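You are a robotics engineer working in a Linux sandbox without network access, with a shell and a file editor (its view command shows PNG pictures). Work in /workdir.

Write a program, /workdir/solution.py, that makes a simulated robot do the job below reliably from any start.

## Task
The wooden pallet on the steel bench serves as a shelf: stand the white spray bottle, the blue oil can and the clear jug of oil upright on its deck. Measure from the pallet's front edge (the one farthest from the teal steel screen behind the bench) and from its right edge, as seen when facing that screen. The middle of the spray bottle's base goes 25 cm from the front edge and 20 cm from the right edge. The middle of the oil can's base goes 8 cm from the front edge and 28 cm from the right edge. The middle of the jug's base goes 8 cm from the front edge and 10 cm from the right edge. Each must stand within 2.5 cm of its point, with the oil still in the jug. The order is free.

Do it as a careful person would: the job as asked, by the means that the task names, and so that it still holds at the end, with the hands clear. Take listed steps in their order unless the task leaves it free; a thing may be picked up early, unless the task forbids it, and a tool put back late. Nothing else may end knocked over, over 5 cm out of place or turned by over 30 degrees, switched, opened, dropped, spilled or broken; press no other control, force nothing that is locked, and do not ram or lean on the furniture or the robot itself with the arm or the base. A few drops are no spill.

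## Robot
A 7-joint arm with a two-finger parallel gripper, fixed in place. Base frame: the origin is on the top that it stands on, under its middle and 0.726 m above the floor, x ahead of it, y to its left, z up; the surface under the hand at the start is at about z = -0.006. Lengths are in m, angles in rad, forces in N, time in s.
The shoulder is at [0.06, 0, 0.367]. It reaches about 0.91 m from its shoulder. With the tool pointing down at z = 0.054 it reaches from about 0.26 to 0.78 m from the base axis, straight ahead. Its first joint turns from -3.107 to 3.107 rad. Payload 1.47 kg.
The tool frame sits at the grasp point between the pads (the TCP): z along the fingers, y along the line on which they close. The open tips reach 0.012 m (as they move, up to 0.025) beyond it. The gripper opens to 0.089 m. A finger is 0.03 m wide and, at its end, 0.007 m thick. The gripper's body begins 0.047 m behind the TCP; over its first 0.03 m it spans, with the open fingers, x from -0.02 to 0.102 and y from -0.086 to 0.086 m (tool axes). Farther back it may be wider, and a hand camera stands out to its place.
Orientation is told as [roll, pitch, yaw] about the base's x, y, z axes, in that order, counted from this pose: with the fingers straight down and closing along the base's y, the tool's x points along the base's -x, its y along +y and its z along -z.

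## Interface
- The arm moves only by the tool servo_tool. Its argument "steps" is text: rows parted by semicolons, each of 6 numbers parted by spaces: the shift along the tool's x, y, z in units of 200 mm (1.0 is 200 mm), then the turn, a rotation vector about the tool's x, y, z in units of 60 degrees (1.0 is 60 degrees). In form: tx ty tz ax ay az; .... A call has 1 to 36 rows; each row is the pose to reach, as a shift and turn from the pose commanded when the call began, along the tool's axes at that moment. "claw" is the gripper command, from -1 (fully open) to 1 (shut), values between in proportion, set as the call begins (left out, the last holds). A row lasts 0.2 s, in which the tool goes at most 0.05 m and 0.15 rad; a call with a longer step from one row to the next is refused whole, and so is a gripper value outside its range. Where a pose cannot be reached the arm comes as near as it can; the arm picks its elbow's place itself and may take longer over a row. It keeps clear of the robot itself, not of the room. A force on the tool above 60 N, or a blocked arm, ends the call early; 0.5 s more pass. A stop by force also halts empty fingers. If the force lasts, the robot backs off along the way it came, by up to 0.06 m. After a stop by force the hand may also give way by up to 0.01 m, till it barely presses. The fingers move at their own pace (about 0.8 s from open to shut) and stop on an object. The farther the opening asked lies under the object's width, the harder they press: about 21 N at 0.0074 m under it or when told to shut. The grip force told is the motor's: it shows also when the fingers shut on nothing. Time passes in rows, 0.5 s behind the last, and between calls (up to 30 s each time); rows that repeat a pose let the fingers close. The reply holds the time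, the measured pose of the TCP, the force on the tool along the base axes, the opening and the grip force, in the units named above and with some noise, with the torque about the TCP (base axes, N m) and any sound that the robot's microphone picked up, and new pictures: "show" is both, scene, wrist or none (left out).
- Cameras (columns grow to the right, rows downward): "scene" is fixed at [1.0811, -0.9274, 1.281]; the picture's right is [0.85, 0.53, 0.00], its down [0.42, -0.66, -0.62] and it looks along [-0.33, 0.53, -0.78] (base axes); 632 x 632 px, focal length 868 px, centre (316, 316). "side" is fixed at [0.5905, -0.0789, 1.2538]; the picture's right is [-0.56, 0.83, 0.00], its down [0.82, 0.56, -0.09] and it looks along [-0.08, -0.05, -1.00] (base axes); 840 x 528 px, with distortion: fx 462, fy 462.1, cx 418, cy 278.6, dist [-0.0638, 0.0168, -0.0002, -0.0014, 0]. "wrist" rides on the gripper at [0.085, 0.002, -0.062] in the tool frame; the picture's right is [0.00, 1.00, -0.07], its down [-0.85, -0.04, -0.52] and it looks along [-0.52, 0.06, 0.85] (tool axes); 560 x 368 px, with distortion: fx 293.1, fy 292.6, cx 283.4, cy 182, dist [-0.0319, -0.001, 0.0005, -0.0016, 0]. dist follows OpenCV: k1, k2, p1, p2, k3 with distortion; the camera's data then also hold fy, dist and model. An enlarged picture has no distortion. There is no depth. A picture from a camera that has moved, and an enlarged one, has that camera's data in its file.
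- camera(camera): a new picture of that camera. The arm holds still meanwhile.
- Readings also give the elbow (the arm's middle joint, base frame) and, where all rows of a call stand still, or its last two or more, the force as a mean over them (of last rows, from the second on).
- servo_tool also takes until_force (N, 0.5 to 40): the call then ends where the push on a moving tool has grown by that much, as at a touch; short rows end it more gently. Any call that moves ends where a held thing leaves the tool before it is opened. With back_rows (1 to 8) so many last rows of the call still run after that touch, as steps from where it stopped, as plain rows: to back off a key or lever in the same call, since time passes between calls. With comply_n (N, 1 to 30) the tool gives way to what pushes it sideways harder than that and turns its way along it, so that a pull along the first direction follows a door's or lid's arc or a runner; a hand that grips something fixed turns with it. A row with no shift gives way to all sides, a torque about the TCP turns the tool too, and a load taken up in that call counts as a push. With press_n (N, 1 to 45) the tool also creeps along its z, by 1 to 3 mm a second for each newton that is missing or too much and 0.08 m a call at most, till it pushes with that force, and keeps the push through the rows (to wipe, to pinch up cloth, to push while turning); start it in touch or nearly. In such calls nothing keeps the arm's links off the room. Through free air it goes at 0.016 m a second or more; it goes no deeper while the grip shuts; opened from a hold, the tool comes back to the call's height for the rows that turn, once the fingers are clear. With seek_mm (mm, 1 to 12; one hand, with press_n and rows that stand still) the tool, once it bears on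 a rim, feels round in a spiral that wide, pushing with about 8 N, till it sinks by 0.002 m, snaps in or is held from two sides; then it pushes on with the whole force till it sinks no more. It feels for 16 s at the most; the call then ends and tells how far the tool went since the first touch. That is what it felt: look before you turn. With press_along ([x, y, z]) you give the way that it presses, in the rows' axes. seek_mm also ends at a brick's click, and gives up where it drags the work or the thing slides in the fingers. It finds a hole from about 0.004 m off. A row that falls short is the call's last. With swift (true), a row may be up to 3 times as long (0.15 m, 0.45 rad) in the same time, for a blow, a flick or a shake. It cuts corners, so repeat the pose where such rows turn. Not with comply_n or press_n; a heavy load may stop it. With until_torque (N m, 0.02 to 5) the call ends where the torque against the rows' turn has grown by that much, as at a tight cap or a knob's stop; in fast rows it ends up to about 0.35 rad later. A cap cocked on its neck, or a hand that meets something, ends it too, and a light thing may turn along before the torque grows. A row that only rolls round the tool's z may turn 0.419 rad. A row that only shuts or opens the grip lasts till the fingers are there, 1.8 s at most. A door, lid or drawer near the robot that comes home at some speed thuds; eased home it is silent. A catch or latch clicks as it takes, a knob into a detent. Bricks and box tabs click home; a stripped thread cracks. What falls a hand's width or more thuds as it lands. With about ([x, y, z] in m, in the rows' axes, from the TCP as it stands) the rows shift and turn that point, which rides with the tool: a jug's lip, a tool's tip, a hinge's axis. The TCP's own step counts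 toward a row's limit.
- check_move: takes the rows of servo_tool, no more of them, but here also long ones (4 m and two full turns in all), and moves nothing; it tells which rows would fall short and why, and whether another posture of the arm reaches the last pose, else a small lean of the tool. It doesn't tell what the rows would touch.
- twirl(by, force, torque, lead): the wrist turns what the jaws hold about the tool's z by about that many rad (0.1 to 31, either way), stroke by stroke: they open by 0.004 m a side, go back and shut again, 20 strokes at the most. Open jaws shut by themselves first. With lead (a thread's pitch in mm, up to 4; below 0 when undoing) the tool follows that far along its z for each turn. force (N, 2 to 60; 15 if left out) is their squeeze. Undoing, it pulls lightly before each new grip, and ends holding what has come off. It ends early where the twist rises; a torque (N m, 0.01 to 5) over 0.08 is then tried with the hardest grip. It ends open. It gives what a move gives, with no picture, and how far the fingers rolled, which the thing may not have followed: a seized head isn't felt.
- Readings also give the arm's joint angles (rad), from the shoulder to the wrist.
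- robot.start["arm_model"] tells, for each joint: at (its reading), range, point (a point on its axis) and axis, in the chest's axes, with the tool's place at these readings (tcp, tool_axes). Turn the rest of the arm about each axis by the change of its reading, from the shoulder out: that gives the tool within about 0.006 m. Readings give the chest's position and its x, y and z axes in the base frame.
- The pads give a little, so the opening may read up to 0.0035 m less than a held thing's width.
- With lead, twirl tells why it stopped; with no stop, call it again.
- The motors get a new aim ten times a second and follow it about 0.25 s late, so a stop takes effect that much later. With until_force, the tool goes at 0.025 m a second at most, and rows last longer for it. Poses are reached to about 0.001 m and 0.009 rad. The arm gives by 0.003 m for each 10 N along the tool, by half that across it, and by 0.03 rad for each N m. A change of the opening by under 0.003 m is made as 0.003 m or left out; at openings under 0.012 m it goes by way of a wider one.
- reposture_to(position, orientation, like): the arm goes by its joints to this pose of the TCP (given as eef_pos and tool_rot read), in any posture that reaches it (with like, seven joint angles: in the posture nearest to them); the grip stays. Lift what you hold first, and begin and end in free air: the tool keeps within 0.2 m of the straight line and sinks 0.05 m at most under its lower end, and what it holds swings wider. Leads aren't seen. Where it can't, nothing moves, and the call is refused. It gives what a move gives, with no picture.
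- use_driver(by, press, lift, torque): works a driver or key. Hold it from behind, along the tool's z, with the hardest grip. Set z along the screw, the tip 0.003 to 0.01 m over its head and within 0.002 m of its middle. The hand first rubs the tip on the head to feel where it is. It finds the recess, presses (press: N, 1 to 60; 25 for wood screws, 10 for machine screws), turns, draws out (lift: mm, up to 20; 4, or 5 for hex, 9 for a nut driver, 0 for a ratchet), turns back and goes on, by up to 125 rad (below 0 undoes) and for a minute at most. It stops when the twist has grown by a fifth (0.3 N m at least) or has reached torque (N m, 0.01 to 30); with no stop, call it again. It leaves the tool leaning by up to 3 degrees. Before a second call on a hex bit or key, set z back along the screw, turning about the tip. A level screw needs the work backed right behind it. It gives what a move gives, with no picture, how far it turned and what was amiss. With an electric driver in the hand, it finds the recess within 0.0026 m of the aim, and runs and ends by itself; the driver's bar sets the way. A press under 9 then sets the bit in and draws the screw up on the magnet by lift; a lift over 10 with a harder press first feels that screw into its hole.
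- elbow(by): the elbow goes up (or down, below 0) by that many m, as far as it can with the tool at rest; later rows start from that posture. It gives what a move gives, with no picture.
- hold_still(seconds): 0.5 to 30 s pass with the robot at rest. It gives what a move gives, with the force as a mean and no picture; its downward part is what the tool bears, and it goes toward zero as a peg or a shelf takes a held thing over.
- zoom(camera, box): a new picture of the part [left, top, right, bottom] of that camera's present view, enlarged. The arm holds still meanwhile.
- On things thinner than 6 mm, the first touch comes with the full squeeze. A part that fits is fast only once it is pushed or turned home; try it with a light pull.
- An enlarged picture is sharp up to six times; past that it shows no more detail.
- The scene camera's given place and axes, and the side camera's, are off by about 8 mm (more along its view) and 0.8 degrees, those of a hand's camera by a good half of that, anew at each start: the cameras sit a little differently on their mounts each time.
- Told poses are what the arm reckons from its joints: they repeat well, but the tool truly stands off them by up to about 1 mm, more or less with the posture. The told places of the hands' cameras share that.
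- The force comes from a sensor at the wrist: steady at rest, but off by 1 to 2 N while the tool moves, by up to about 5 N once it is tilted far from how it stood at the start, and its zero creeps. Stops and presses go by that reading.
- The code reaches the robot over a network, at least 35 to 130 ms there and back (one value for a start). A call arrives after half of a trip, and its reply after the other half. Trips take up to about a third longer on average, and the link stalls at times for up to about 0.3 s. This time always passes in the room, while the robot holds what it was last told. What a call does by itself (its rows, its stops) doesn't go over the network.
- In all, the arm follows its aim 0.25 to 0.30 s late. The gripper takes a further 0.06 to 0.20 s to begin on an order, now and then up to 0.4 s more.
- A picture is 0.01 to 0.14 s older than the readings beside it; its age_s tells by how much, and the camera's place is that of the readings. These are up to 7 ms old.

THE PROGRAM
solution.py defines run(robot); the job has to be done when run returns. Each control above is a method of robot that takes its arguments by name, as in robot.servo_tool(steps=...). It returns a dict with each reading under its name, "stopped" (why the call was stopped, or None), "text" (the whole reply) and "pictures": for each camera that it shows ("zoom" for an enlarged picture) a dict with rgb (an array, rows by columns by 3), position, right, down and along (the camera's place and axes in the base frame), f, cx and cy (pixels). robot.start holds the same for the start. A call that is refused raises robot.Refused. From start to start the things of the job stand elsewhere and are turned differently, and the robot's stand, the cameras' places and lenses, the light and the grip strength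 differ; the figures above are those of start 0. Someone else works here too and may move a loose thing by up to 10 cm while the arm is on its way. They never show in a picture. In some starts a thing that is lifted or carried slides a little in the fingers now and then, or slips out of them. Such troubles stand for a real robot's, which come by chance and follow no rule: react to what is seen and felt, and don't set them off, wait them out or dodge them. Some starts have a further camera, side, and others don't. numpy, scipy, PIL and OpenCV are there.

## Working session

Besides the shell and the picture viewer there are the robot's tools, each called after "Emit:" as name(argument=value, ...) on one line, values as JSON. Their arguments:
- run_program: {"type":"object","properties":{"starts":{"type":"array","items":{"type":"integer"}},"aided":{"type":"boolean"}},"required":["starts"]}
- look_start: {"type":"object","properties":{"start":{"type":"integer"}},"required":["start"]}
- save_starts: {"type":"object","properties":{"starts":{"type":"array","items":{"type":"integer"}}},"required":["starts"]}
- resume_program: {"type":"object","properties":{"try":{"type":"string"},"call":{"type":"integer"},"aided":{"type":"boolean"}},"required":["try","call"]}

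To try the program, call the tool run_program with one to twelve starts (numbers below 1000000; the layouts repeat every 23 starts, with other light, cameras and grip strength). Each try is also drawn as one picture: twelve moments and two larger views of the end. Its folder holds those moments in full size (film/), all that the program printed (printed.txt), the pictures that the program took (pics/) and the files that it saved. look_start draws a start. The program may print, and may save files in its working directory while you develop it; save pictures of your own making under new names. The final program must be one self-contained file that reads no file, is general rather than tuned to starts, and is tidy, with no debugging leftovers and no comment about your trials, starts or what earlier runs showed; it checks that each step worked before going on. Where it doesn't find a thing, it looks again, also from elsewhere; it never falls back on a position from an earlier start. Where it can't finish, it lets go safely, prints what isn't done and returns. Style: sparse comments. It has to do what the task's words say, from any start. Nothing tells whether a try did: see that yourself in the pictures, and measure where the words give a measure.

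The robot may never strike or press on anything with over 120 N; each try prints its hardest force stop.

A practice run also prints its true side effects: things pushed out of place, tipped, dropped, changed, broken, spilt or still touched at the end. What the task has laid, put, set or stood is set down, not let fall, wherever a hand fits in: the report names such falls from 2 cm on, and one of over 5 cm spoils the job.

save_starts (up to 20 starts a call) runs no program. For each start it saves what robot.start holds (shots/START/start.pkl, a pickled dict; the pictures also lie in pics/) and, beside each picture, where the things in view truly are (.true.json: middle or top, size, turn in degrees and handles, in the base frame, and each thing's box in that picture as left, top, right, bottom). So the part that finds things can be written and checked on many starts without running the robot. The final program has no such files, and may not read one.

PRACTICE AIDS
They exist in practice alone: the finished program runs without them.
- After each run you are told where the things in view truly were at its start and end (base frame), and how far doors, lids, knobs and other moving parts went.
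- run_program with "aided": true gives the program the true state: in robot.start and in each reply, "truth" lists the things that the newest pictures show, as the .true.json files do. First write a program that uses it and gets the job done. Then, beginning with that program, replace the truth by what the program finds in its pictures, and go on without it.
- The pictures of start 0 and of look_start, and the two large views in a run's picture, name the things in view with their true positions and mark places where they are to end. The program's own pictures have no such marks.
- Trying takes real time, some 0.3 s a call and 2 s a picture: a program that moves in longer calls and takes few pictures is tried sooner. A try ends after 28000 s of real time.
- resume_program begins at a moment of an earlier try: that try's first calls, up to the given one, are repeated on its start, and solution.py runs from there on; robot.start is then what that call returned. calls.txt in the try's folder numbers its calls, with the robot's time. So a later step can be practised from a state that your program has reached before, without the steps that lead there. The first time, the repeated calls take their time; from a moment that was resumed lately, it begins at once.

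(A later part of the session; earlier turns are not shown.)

Emit:
run_program(starts=[4,5,13], aided=true)

```text
start 4: the program ran to its end; ended at 178 s after 121 calls; force stops 0; side effects: none; picture: runs/008_start4/film.png
truly, at the start (base frame, m): spray bottle middle [0.608, 0.256, 0.127], turned -138.0 degrees; front of the pallet top [0.866, 0.166, 0.122], turned -141.0 degrees; oil can middle [0.533, 0.384, 0.09], turned -49.0 degrees; oil jug middle [0.239, 0.054, 0.065], turned -136.0 degrees; flapped carton near flap middle [0.293, -0.151, 0.086], turned to 186.0 degrees (shut 0.0, open 186.0); flapped carton left flap middle [0.461, -0.217, 0.121], turned to 130.0 degrees (shut 0.0, open 130.0); crumpled plastic bag middle [0.372, -0.286, 0.114]
truly, at the end (base frame, m): spray bottle middle [0.9, 0.097, 0.257], turned -172.0 degrees; front of the pallet top [0.866, 0.166, 0.122], turned -141.0 degrees; oil can middle [0.84, 0.305, 0.22], turned -69.0 degrees; oil jug middle [0.699, 0.154, 0.195], turned -117.0 degrees; spray bottle trigger middle [0.936, 0.103, 0.347], turned to -0.0 degrees (shut 0.0, open 20.0); lined carton right flap middle [1.033, 0.257, 0.229], turned to 256.0 degrees (shut 0.0, open 256.0); paper wrapper middle [0.997, 0.397, 0.157], its own corners [[0.971, 0.354, 0.159], [1.035, 0.424, 0.159], [1.023, 0.44, 0.152], [0.954, 0.373, 0.152]], 29% lying open; lined carton near flap middle [0.985, 0.524, 0.267], turned to 186.0 degrees (shut 0.0, open 186.0); paper wrapper middle [0.986, 0.409, 0.137], its own corners [[1.011, 0.451, 0.141], [0.945, 0.382, 0.141], [0.961, 0.364, 0.13], [1.028, 0.433, 0.132]], 30% lying open; paper wrapper middle [1.018, 0.376, 0.158], its own corners [[1.045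, 0.418, 0.163], [0.979, 0.349, 0.162], [0.992, 0.333, 0.15], [1.061, 0.4, 0.15]], 28% lying open; paper wrapper middle [1.01, 0.384, 0.137], its own corners [[0.984, 0.342, 0.142], [1.05, 0.411, 0.142], [1.034, 0.428, 0.13], [0.967, 0.359, 0.132]], 29% lying open; paper wrapper middle [1.029, 0.365, 0.137], its own corners [[1.055, 0.407, 0.142], [0.989, 0.338, 0.141], [1.005, 0.321, 0.13], [1.072, 0.39, 0.132]], 28% lying open; loose paper wrapper middle [0.783, 0.409, 0.001], its own corners [[0.804, 0.454, -0.003], [0.744, 0.379, -0.004], [0.771, 0.358, -0.008], [0.831, 0.433, -0.006]], 38% lying open; paper wrapper middle [1.062, 0.332, 0.158], its own corners [[1.036, 0.289, 0.16], [1.099, 0.359, 0.16], [1.088, 0.375, 0.152], [1.019, 0.308, 0.152]], 28% lying open; paper wrapper middle [1.052, 0.342, 0.137], its own corners [[1.026, 0.3, 0.143], [1.092, 0.369, 0.142], [1.078, 0.384, 0.13], [1.01, 0.316, 0.13]], 29% lying open; paper wrapper middle [1.083, 0.311, 0.158], its own corners [[1.109, 0.353, 0.161], [1.044, 0.284, 0.16], [1.057, 0.269, 0.148], [1.126, 0.335, 0.149]], 29% lying open
truly, parts that move: flapped carton near flap turns from 0 (shut) to 186 (open) degrees: 186 at the start, 186 to 186 on the way, 186 at the end; flapped carton left flap turns from 0 (shut) to 130 (open) degrees: 130 at the start, 130 to 130 on the way, 130 at the end; spray bottle trigger turns from 0 (shut) to 20 (open) degrees: -0 at the start, -0 to -0 on the way, -0 at the end; lined carton right flap turns from 0 (shut) to 256 (open) degrees: 256 at the start, 256 to 256 on the way, 256 at the end; flapped carton right flap turns from 0 (shut) to 178 (open) degrees: 178 at the start, 178 to 178 on the way, 178 at the end; lined carton near flap turns from 0 (shut) to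 186 (open) degrees: 186 at the start, 186 to 186 on the way, 186 at the end
.162 0.156] hand [-0.014 -0.054  0.119] tilt 1 w 0.0064 g 25.7 F [-0.1, -0.2, -3.8]
   stopped: stopped in row 9: the force on the tool changed by as much as was asked; the commanded pos
   extra {'stopped in row 9': "the force on the tool changed by as much as was asked; the commanded pose now lies on the row's line, as far along as the tool got"}
  down   t110.1 base [0.704 0.161 0.12 ] hand [-0.018 -0.054  0.123] tilt 2 w 0.006 g 26.2 F [0.2, -0.4, -1.0]
  free   t113.4 base [0.703 0.162 0.122] hand [-0.015 -0.052  0.187] tilt 0 w 0.044 g 0.1 F [0.0, 0.0, 0.3]
   extra {'out of reach, approached as far as the arm can': 'row 4 (row 4: the arm is stretched; short by 0.019 m and 0.0 rad)'}
  ERR [-0.007 -0.006  0.   ]
   extra {'1.97 times; it has an f, cx and cy of its own': ''}
   extra {'1.97 times; it has an f, cx and cy of its own': ''}
oil can 2.0652305947743748 [-0.013  0.     0.158] [ 0.417  0.643 -0.642]
  at     t133.3 base [ 0.552  0.362 -0.008] hand [-0.012  0.     0.158] tilt 0 w 0.0424 g 0.0 F [-0.5, 0.0, -2.8]
  shut   t135.0 base [ 0.553  0.36  -0.01 ] hand [-0.016  0.     0.161] tilt 1 w 0.0144 g 25.3 F [-0.9, 0.6, -1.6]
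  carry  t137.0 base [0.553 0.359 0.08 ] hand [-0.016  0.     0.161] tilt 1 w 0.0144 g 25.4 F [-0.9, -0.3, -5.9]
  carry  t138.7 base [0.585 0.37  0.153] hand [-0.016  0.001  0.161] tilt 2 w 0.0144 g 25.8 F [-0.7, 0.2, -6.2]
  carry  t140.4 base [0.734 0.382 0.155] hand [-0.017 -0.     0.161] tilt 1 w 0.0144 g 25.9 F [-0.7, 0.2, -5.7]
  carry  t142.8 base [0.85  0.278 0.154] hand [-0.017  0.001  0.161] tilt 2 w 0.0144 g 26.5 F [-0.2, 0.2, -5.6]
   stopped: stopped in row 9: the force on the tool changed by as much as was asked; the commanded pos
   extra {'stopped in row 9': "the force on the tool changed by as much as was asked; the commanded pose now lies on the row's line, as far along as the tool got"}
  down   t145.8 base [0.851 0.279 0.12 ] hand [-0.016  0.     0.161] tilt 1 w 0.0144 g 25.7 F [0.1, 0.4, -3.8]
  free   t149.7 base [0.85  0.278 0.122] hand [-0.035 -0.038  0.192] tilt 0 w 0.042 g 0.0 F [-0.4, 0.0, -2.3]
  ERR [ 0.001 -0.003  0.   ]
   extra {'1.41 times; it has an f, cx and cy of its own': ''}
   extra {'1.41 times; it has an f, cx and cy of its own': ''}
   extra {'1.41 times; it has an f, cx and cy of its own': ''}
   extra {'1.41 times; it has an f, cx and cy of its own': ''}
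   extra {'1.41 times; it has an f, cx and cy of its own': ''}
   extra {'1.41 times; it has an f, cx and cy of its own': ''}

start 5: the program crashed; ended at 69 s after 49 calls; force stops 0; side effects: none; picture: runs/008_start5/film.png
truly, at the start (base frame, m): spray bottle middle [0.358, 0.137, 0.126], turned 179.0 degrees; front of the pallet top [0.689, -0.38, 0.121], turned 180.0 degrees; oil can middle [0.717, 0.028, 0.085], turned -88.0 degrees; oil jug middle [0.242, 0.008, 0.063], turned -178.0 degrees; spray bottle trigger middle [0.395, 0.136, 0.216], turned to -0.0 degrees (shut 0.0, open 20.0)
truly, at the end (base frame, m): spray bottle middle [0.665, -0.45, 0.256], turned 116.0 degrees; front of the pallet top [0.689, -0.38, 0.121], turned 180.0 degrees; oil can middle [0.717, 0.028, 0.085], turned -88.0 degrees; oil jug middle [0.242, 0.008, 0.063], turned -178.0 degrees; crumpled plastic bag middle [0.02, -0.415, 0.113]; flapped carton left flap middle [0.133, -0.418, 0.119], turned to 130.0 degrees (shut 0.0, open 130.0); flapped carton near flap middle [0.045, -0.261, 0.084], turned to 186.0 degrees (shut 0.0, open 186.0); flapped carton right flap middle [-0.081, -0.402, 0.098], turned to 178.0 degrees (shut 0.0, open 178.0); rusty steel sleeve middle [0.282, -0.373, 0.083], turned 147.0 degrees; flapped carton middle [0.034, -0.411, 0.041], turned 176.0 degrees; steel sleeve middle [0.271, -0.342, 0.057], turned -8.0 degrees; steel sleeve middle [0.331, -0.364, 0.081], turned 134.0 degrees; steel sleeve middle [0.231, -0.485, 0.054], turned -95.0 degrees; steel sleeve middle [0.301, -0.347, 0.058], turned -61.0 degrees; steel sleeve middle [0.255, -0.424, 0.043], turned -94.0 degrees; steel sleeve middle [0.298, -0.291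, 0.045], turned -3.0 degrees
truly, parts that move: spray bottle trigger turns from 0 (shut) to 20 (open) degrees: -0 at the start, -0 to -0 on the way, -0 at the end; lined carton right flap turns from 0 (shut) to 256 (open) degrees: 256 at the start, 256 to 256 on the way, 256 at the end; flapped carton left flap turns from 0 (shut) to 130 (open) degrees: 130 at the start, 130 to 130 on the way, 130 at the end; flapped carton near flap turns from 0 (shut) to 186 (open) degrees: 186 at the start, 186 to 186 on the way, 186 at the end; flapped carton right flap turns from 0 (shut) to 178 (open) degrees: 178 at the start, 178 to 178 on the way, 178 at the end
nd [ 0.002 -0.001  0.263] tilt 2 w 0.024 g 24.1 F [0.4, 0.6, -7.1]
  carry  t47.0 base [ 0.439 -0.022  0.146] hand [ 0.001 -0.     0.262] tilt 3 w 0.024 g 23.4 F [0.4, 0.7, -7.4]
  carry  t48.7 base [ 0.51  -0.155  0.146] hand [ 0.001 -0.001  0.262] tilt 3 w 0.024 g 23.8 F [0.4, 0.5, -7.0]
  carry  t50.4 base [ 0.581 -0.289  0.146] hand [ 0.002 -0.001  0.262] tilt 2 w 0.024 g 23.8 F [0.0, 0.8, -7.4]
  carry  t52.9 base [ 0.654 -0.422  0.147] hand [ 0.001 -0.001  0.262] tilt 2 w 0.024 g 24.4 F [0.5, 0.6, -7.9]
  carry  t53.7 base [ 0.669 -0.448  0.147] hand [ 0.002 -0.001  0.261] tilt 2 w 0.024 g 24.0 F [0.3, 1.5, -7.4]
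   stopped: stopped in row 9: the force on the tool changed by as much as was asked; the commanded pos
   extra {'stopped in row 9': "the force on the tool changed by as much as was asked; the commanded pose now lies on the row's line, as far along as the tool got"}
  down   t56.2 base [ 0.669 -0.449  0.12 ] hand [ 0.002 -0.     0.262] tilt 2 w 0.024 g 23.8 F [0.6, 0.8, -4.7]
  free   t60.3 base [ 0.664 -0.447  0.121] hand [-0.002 -0.003  0.311] tilt 0 w 0.0796 g 0.0 F [0.3, 0.8, 0.3]
  ERR [-0.005  0.003  0.   ]
Traceback (most recent call last):
  File "solution.py", line 605, in run
    try: main(robot)
         ~~~~^^^^^^^
  File "solution.py", line 641, in main
    for side in (22, -22): look(t.point(t.focus), side, t.name, .13)
                           ~~~~^^^^^^^^^^^^^^^^^^^^^^^^^^^^^^^^^^^^^
  File "solution.py", line 634, in look
    arm.travel(room, q[k]); r = min(180, size * w['f'] / cand[i[k]][2])
    ~~~~~~~~~~^^^^^^^^^^^^
  File "solution.py", line 576, in travel
    self.note(self.robot.reposture_to(position=origin(pose).tolist(), orientation=orientation.tolist(),
              ~~~~~~~~~~~~~~~~~~~~~~~^^^^^^^^^^^^^^^^^^^^^^^^^^^^^^^^^^^^^^^^^^^^^^^^^^^^^^^^^^^^^^^^^^
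  File "solution.py", line 596, in f
    o = getattr(s.r, n)(**k); s.truth = o['truth']
Refused: it found no way there; nothing moved

start 13: the program ran to its end; ended at 182 s after 120 calls; force stops 0; side effects: oil can tipped; oil can was dropped, not set down; oil jug was dropped, not set down; oil can was let fall 7 cm into its place; oil jug was let fall 11 cm into its place; picture: runs/008_start13/film.png
truly, at the start (base frame, m): spray bottle middle [0.406, -0.47, 0.125], turned 135.0 degrees; front of the pallet top [0.066, -0.647, 0.12], turned 134.0 degrees; oil can middle [0.573, -0.579, 0.081], turned -142.0 degrees; oil jug middle [0.266, -0.333, 0.063], turned 138.0 degrees; spray bottle trigger middle [0.432, -0.496, 0.216], turned to -0.0 degrees (shut 0.0, open 20.0)
truly, at the end (base frame, m): spray bottle middle [0.404, -0.47, 0.125], turned 135.0 degrees; front of the pallet top [0.066, -0.647, 0.12], turned 134.0 degrees; oil can middle [0.074, -0.442, 0.143], turned -92.0 degrees; oil jug middle [0.302, -0.287, 0.063], turned 139.0 degrees; spray bottle trigger middle [0.43, -0.496, 0.216], turned to -0.0 degrees (shut 0.0, open 20.0); steel sleeve middle [-0.118, -0.373, 0.044], turned -90.0 degrees; loose paper wrapper middle [0.302, -0.546, 0.0], its own corners [[0.349, -0.563, -0.005], [0.269, -0.509, -0.006], [0.25, -0.538, -0.009], [0.329, -0.592, -0.007]], 38% lying open; steel sleeve middle [-0.145, -0.484, 0.06], turned -94.0 degrees; steel sleeve middle [-0.144, -0.418, 0.041], turned 86.0 degrees; steel sleeve middle [-0.163, -0.463, 0.066], turned -148.0 degrees; steel sleeve middle [-0.188, -0.41, 0.081], turned 47.0 degrees; steel sleeve middle [-0.174, -0.379, 0.057], turned -148.0 degrees;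 steel sleeve middle [-0.171, -0.348, 0.057], turned -94.0 degrees; steel sleeve middle [-0.152, -0.391, 0.029], turned 176.0 degrees; rusty steel sleeve middle [-0.201, -0.362, 0.083], turned 61.0 degrees; steel sleeve middle [-0.185, -0.419, 0.059], turned -176.0 degrees
truly, parts that move: spray bottle trigger turns from 0 (shut) to 20 (open) degrees: -0 at the start, -0 to -0 on the way, -0 at the end; lined carton right flap turns from 0 (shut) to 256 (open) degrees: 256 at the start, 256 to 256 on the way, 256 at the end; lined carton near flap turns from 0 (shut) to 186 (open) degrees: 186 at the start, 186 to 186 on the way, 186 at the end; waste carton right flap turns from 0 (shut) to 174 (open) degrees: 174 at the start, 174 to 174 on the way, 174 at the end
w 0.0 g 22.2 F [0.5, -0.1, 0.3]
  carry  t104.0 base [ 0.309 -0.293 -0.01 ] hand [0.035 0.267 0.278] tilt 0 w 0.0 g 22.8 F [0.3, -0.2, 0.3]
  down   t106.6 base [ 0.309 -0.293 -0.01 ] hand [0.035 0.267 0.234] tilt 0 w 0.0 g 23.0 F [0.3, -0.1, 0.4]
  free   t110.2 base [ 0.309 -0.293 -0.01 ] hand [0.035 0.269 0.307] tilt 0 w 0.0437 g 0.0 F [0.4, -0.1, 0.1]
  ERR [ 0.254  0.198 -0.13 ]
   extra {'2.27 times; it has an f, cx and cy of its own': ''}
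   extra {'2.27 times; it has an f, cx and cy of its own': ''}
oil can 3.401626096401998 [-0.012  0.     0.147] [ 0.417  0.643 -0.642]
  at     t128.5 base [ 0.552 -0.595 -0.01 ] hand [-0.011  0.     0.146] tilt 0 w 0.0425 g 0.0 F [0.5, 0.3, 0.3]
  shut   t130.5 base [ 0.548 -0.594 -0.01 ] hand [-0.014  0.003  0.149] tilt 1 w 0.0125 g 27.9 F [1.3, -0.7, 2.8]
  carry  t132.6 base [ 0.55  -0.59   0.078] hand [-0.011  0.002  0.155] tilt 5 w 0.0109 g 27.5 F [0.1, -0.1, -3.5]
  carry  t134.3 base [ 0.55  -0.59   0.175] hand [-0.011  0.002  0.156] tilt 5 w 0.0109 g 27.5 F [0.2, 0.0, -3.7]
  carry  t136.0 base [ 0.55  -0.59   0.272] hand [-0.011  0.002  0.155] tilt 5 w 0.0109 g 27.9 F [0.3, -0.1, -3.4]
  carry  t138.5 base [ 0.461 -0.551  0.311] hand [-0.011  0.002  0.156] tilt 5 w 0.0109 g 27.8 F [0.2, 0.0, -3.5]
  carry  t140.3 base [ 0.317 -0.541  0.312] hand [-0.011  0.002  0.156] tilt 5 w 0.0109 g 28.0 F [-0.1, 0.0, -3.3]
  carry  t142.5 base [ 0.178 -0.615  0.312] hand [-0.011  0.002  0.155] tilt 5 w 0.0109 g 27.1 F [0.4, 0.0, -3.4]
   stopped: stopped in row 6: the force on the tool changed by as much as was asked; the commanded pos
   extra {'stopped in row 6': "the force on the tool changed by as much as was asked; the commanded pose now lies on the row's line, as far along as the tool got"}
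  down   t152.5 base [ 0.174 -0.609  0.117] hand [-0.012  0.01   0.157] tilt 6 w 0.0097 g 27.6 F [-0.1, -0.4, -2.4]
  free   t156.5 base [ 0.181 -0.585  0.112] hand [-0.013 -0.007  0.197] tilt 15 w 0.0425 g 0.1 F [0.4, 0.3, -0.4]
  MOVED free t 160.1 oil can [-0.112  0.137 -0.066] 65.00000000000003 hand [-0.001  0.034  0.28 ]
  ERR [-0.107  0.152 -0.066]
   extra {'1.34 times; it has an f, cx and cy of its own': ''}
   extra {'1.34 times; it has an f, cx and cy of its own': ''}
   extra {'1.89 times; it has an f, cx and cy of its own': ''}
   extra {'1.89 times; it has an f, cx and cy of its own': ''}
   extra {'1.62 times; it has an f, cx and cy of its own': ''}
   extra {'1.62 times; it has an f, cx and cy of its own': ''}
```

```bash
cd /workdir && ls -la . src dev runs && cat src/a_geometry.py src/b_things.py
```

```text
.:
total 84
drwxr-xr-x  9 agent agent  4096 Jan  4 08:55 .
drwxr-xr-x 22 root  root   4096 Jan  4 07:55 ..
drwxr-xr-x  2 agent agent  4096 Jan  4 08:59 dev
-rw-r--r--  1 agent agent   630 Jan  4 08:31 lst.py
-rw-r--r--  1 agent agent   435 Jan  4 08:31 mont.py
drwxr-xr-x  2 agent agent  4096 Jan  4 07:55 pics
-rw-r--r--  1 agent agent   819 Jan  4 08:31 rel.py
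drwxr-xr-x 12 agent agent  4096 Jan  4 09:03 runs
drwxr-xr-x 34 agent agent  4096 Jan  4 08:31 shots
-rw-r--r--  1 agent agent 32958 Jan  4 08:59 solution.py
drwxr-xr-x  2 agent agent  4096 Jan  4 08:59 src
drwxr-xr-x  3 agent agent  4096 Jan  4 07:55 start0
drwxr-xr-x  2 agent agent  4096 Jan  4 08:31 v

dev:
total 64
drwxr-xr-x 2 agent agent 4096 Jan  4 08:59 .
drwxr-xr-x 9 agent agent 4096 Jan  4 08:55 ..
-rw-r--r-- 1 agent agent 5412 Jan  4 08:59 aided1.py
-rw-r--r-- 1 agent agent 6232 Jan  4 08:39 base0.py
-rw-r--r-- 1 agent agent 1899 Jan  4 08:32 e1.py
-rw-r--r-- 1 agent agent  450 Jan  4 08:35 e2.py
-rw-r--r-- 1 agent agent  381 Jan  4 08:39 e3.py
-rw-r--r-- 1 agent agent  839 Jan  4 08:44 e4.py
-rw-r--r-- 1 agent agent  769 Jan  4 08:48 e5.py
-rw-r--r-- 1 agent agent 1030 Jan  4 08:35 ortho.py
-rw-r--r-- 1 agent agent  616 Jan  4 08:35 show.py
-rw-r--r-- 1 agent agent 1645 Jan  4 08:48 t1.py
-rw-r--r-- 1 agent agent 1020 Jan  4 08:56 tplan.py
-rw-r--r-- 1 agent agent  528 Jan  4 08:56 truth.py

runs:
total 48
drwxr-xr-x 12 agent agent 4096 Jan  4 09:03 .
drwxr-xr-x  9 agent agent 4096 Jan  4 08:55 ..
drwxr-xr-x  4 agent agent 4096 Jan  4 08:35 003_start3
drwxr-xr-x  4 agent agent 4096 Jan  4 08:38 004_start11
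drwxr-xr-x  4 agent agent 4096 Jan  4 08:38 004_start2
drwxr-xr-x  4 agent agent 4096 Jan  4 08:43 005_start14
drwxr-xr-x  4 agent agent 4096 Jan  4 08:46 006_start14
drwxr-xr-x  4 agent agent 4096 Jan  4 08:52 007_start16
drwxr-xr-x  4 agent agent 4096 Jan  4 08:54 007_start30
drwxr-xr-x  4 agent agent 4096 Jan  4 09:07 008_start13
drwxr-xr-x  4 agent agent 4096 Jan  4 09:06 008_start4
drwxr-xr-x  4 agent agent 4096 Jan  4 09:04 008_start5

src:
total 40
drwxr-xr-x 2 agent agent  4096 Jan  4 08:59 .
drwxr-xr-x 9 agent agent  4096 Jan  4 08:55 ..
-rw-r--r-- 1 agent agent  2787 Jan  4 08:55 a_geometry.py
-rw-r--r-- 1 agent agent  6127 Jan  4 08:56 b_things.py
-rw-r--r-- 1 agent agent 14680 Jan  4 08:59 c_plan.py
-rw-r--r-- 1 agent agent  3424 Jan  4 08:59 f_arm.py
"""Stand the spray bottle, the oil can and the jug of oil on their points on the pallet."""
from dataclasses import dataclass, field
from itertools import combinations, product

import cv2
import numpy as np
from scipy.optimize import least_squares
from scipy.spatial import ConvexHull, cKDTree
from scipy.spatial.transform import Rotation

UP = np.array([0.0, 0.0, 1.0])
POINTING_DOWN = np.diag([-1.0, 1.0, -1.0])
FULL_OPENING = 0.089
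PALLET_HEIGHT = 0.13
TRAVEL_HEIGHT = 0.40


# ---------------------------------------------------------------- geometry

def unit(v):
    return v / np.maximum(np.linalg.norm(v, axis=-1, keepdims=True), 1e-12)


def wrap(angle):
    return (angle + np.pi) % (2 * np.pi) - np.pi


def make_pose(rotation, position):
    rotation, position = np.asarray(rotation, float), np.asarray(position, float)
    pose = np.zeros(np.broadcast_shapes(rotation.shape[:-2], position.shape[:-1]) + (4, 4))
    pose[..., :3, :3], pose[..., :3, 3], pose[..., 3, 3] = rotation, position, 1
    return pose


def shift(vector):
    return make_pose(np.eye(3), vector)


def turn(rotvec):
    rotvec = np.asarray(rotvec, float)
    matrix = Rotation.from_rotvec(rotvec.reshape(-1, 3)).as_matrix()
    return make_pose(matrix.reshape(rotvec.shape + (3,)), np.zeros(3))


def upright(position, yaw):
    return shift(position) @ turn(np.multiply.outer(yaw, UP))


def origin(pose):
    return pose[..., :3, 3]


def yaw_of(pose):
    return np.arctan2(pose[..., 1, 0], pose[..., 0, 0])


def lean_of(pose):
    return np.arccos(np.clip(pose[..., 2, 2], -1, 1))


def transform(pose, points):
    return points @ np.swapaxes(pose[..., :3, :3], -1, -2) + pose[..., None, :3, 3]


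def turn_between(a, b):
    """Rotation vector, in base axes, that takes pose a to pose b."""
    matrix = b[..., :3, :3] @ np.swapaxes(a[..., :3, :3], -1, -2)
    return Rotation.from_matrix(matrix.reshape(-1, 3, 3)).as_rotvec().reshape(matrix.shape[:-1])


def blend(a, b, share):
    rotation = turn(turn_between(a, b) * share) @ a
    return make_pose(rotation[..., :3, :3], origin(a) + (origin(b) - origin(a)) * share)


def line(a, b, step=0.03, step_angle=0.1):
    """Poses that lead from a to b, without a."""
    count = max(np.linalg.norm(origin(b) - origin(a), axis=-1).max() / step,
                np.linalg.norm(turn_between(a, b), axis=-1).max() / step_angle)
    count = max(1, int(np.ceil(count - 1e-6)))
    return [blend(a, b, k / count) for k in range(1, count + 1)]


def hand_pose(position, heading, tilt, bank=0.0):
    """Fingers tilted from straight down toward heading, camera on top; angles in degrees."""
    heading, tilt, bank = np.radians([heading, tilt, bank])
    return upright(position, heading) @ turn([bank, 0, 0]) @ turn([0, -tilt, 0]) @ turn([np.pi, 0, 0])


# ---------------------------------------------------------------- the three things
# A thing's frame sits in the middle of its base, with x toward its handle or the back of its head.

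def rings(*levels, count=32):
    """Corners of a convex body given as level ellipses (z, radius) or (z, along x, along y)."""
    angle = np.arange(count) * 2 * np.pi / count
    return np.vstack([np.c_[radii[0] * np.cos(angle), radii[-1] * np.sin(angle), np.full(count, z)]
                      for z, *radii in levels])


def slab(outline, half_width):
    """Corners of a convex (x, z) outline drawn out along y."""
    return np.array([(x, y, z) for x, z in outline for y in (-half_width, half_width)])


def bent_rod(colour, *stations):
    """Convex pieces of a rod through stations (x, z, half thickness, half width)."""
    stations = np.array(stations)
    middles = np.c_[stations[:, 0], np.zeros(len(stations)), stations[:, 1]]
    normals = np.cross(unit(np.gradient(middles, axis=0)), [0, 1, 0])
    angle = np.arange(12) * np.pi / 6
    sections = [middle + np.outer(np.cos(angle), thick * normal) + np.outer(np.sin(angle), [0, wide, 0])
                for middle, normal, (thick, wide) in zip(middles, normals, stations[:, 2:])]
    return [(colour, np.vstack(pair)) for pair in zip(sections, sections[1:])]


def skin_of(parts, spacing):
    weights = np.array([(i, j, 20 - i - j) for i in range(21) for j in range(21 - i)]) / 20
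    points = np.vstack([(weights @ corners[ConvexHull(corners).simplices]).reshape(-1, 3)
                        for _, corners in parts])
    return points[np.unique(np.round(points / spacing), axis=0, return_index=True)[1]]


@dataclass
class Grasp:
    pose: np.ndarray
    back_off: np.ndarray
    opening: float
    widths: tuple
    cost: float


class Thing:
    name = ""
    goal = (0.0, 0.0)  # from the pallet's front edge, from its right edge
    parts = ()

    def __init__(self):
        self.pose = None
        self.scale = np.ones(3)
        self.fine_skin = skin_of(self.parts, 0.007)
        self.coarse_skin = skin_of(self.parts, 0.028)

    def point(self, local):
        return transform(self.pose, np.array([local]) * self.scale)[0]

    def spot(self, pallet):
        return transform(pallet, np.array([[-self.goal[1], self.goal[0], 0.0]]))[0]


class SprayBottle(Thing):
    name = "spray bottle"
    goal = (0.25, 0.20)
    focus = (0.0, 0.0, 0.21)
    parts = [
        ("label", rings((0.001, 0.047, 0.025), (0.008, 0.052, 0.029), (0.10, 0.052, 0.029))),
        ("white", rings((0.10, 0.052, 0.029), (0.12, 0.050, 0.028), (0.135, 0.045, 0.026), (0.187, 0.0135))),
        ("white", rings((0.187, 0.0135), (0.205, 0.0135))),
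        ("green", rings((0.205, 0.016), (0.222, 0.016))),
        ("green", rings((0.222, 0.011), (0.237, 0.011))),
        ("white", slab([(-0.044, 0.244), (-0.044, 0.269), (0.025, 0.269), (0.038, 0.233), (-0.015, 0.237)], 0.012)),
        ("green", slab([(-0.058, 0.251), (-0.058, 0.266), (-0.044, 0.266), (-0.044, 0.251)], 0.008)),
        ("green", slab([(-0.041, 0.243), (-0.034, 0.243), (-0.039, 0.2), (-0.046, 0.215)], 0.005)),
    ]

    def grasps(self):
        return [Grasp(hand_pose([0.006 * np.sin(np.radians(tilt)) * np.sign(heading - 90), 0, 0.252], heading, tilt),
                      0.055 * UP, 0.08, (0.018, 0.037), abs(tilt - 35) / 100)
                for heading, tilts in ((180, range(-30, 81, 10)), (0, range(-30, 41, 10))) for tilt in tilts]


class OilCan(Thing):
    name = "oil can"
    goal = (0.08, 0.28)
    focus = (-0.015, 0.0, 0.10)
    parts = [
        ("blue", rings((0.0, 0.036), (0.004, 0.039), (0.062, 0.039), (0.091, 0.018))),
        ("brass", rings((0.091, 0.0195), (0.103, 0.0195), (0.111, 0.008))),
        ("brass", rings((0.111, 0.008), (0.126, 0.008), count=16)),
        *bent_rod("brass", (0.0, 0.126, 0.004, 0.004), (-0.007, 0.142, 0.004, 0.004), (-0.017, 0.156, 0.004, 0.004),
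                  (-0.036, 0.171, 0.004, 0.004), (-0.066, 0.181, 0.0035, 0.0035), (-0.119, 0.181, 0.002, 0.002)),
        *bent_rod("steel", (0.008, 0.124, 0.001, 0.006), (0.03, 0.128, 0.001, 0.006), (0.058, 0.115, 0.001, 0.006)),
        *bent_rod("blue", (0.02, 0.102, 0.0015, 0.008), (0.052, 0.097, 0.0015, 0.008), (0.062, 0.085, 0.0015, 0.008),
                  (0.062, 0.026, 0.0015, 0.008), (0.039, 0.014, 0.0015, 0.008)),
    ]

    def grasps(self):
        grasps = []
        for heading, tilt in product((165, 180, 195), (20, 30, 40, 50)):
            pose = hand_pose(np.array([0, 0, 0.101]) * self.scale, heading, tilt) @ shift([0, 0, -0.012])
            grasps.append(Grasp(pose, -0.06 * pose[:3, 2], 0.078, (0.03, 0.062),
                                abs(heading - 180) / 50 + abs(tilt - 35) / 100))
        for side, swing in product((1, -1), (40, 55, 70, 85, 100)):
            pose = hand_pose(np.array([-0.012, 0, 0.15]) * self.scale, 90 * side, swing, -33 * side)
            grasps.append(Grasp(pose, -0.055 * pose[:3, 2], 0.042, (0.005, 0.02), 1 + abs(swing - 70) / 100))
        return grasps


class Jug(Thing):
    name = "jug"
    goal = (0.08, 0.10)
    focus = (0.0, 0.0, 0.11)
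    height = 0.145
    parts = [
        ("clear", rings((0.0, 0.051), (height, 0.06))),
        ("clear", slab([(-0.05, height), (-0.077, height), (-0.055, 0.10)], 0.012)),
        *bent_rod("clear", (0.058, 0.123, 0.006, 0.011), (0.08, 0.124, 0.006, 0.011), (0.09, 0.108, 0.006, 0.011),
                  (0.088, 0.035, 0.006, 0.011)),
    ]

    def grasps(self):
        """Pinches of the wall, clear of the handle and the lip, with the pads along its taper."""
        grasps = []
        for around, side, way, tilt in product((45, 65, 85, 105, 120), (1, -1), (1, -1), (-25, -12, 0, 12, 25)):
            depth = 0.032 - abs(tilt) * 0.0005
            pose = turn(np.radians(around * side) * UP) @ hand_pose(
                [0.0585 - 0.062 * depth, 0, self.height - depth], 90 * way, tilt, 4.5 * way)
            grasps.append(Grasp(pose, (depth + 0.04) * UP, 0.044, (0.0015, 0.013),
                                abs(tilt - 3) / 40 + abs(around - 80) / 150))
        return grasps
```

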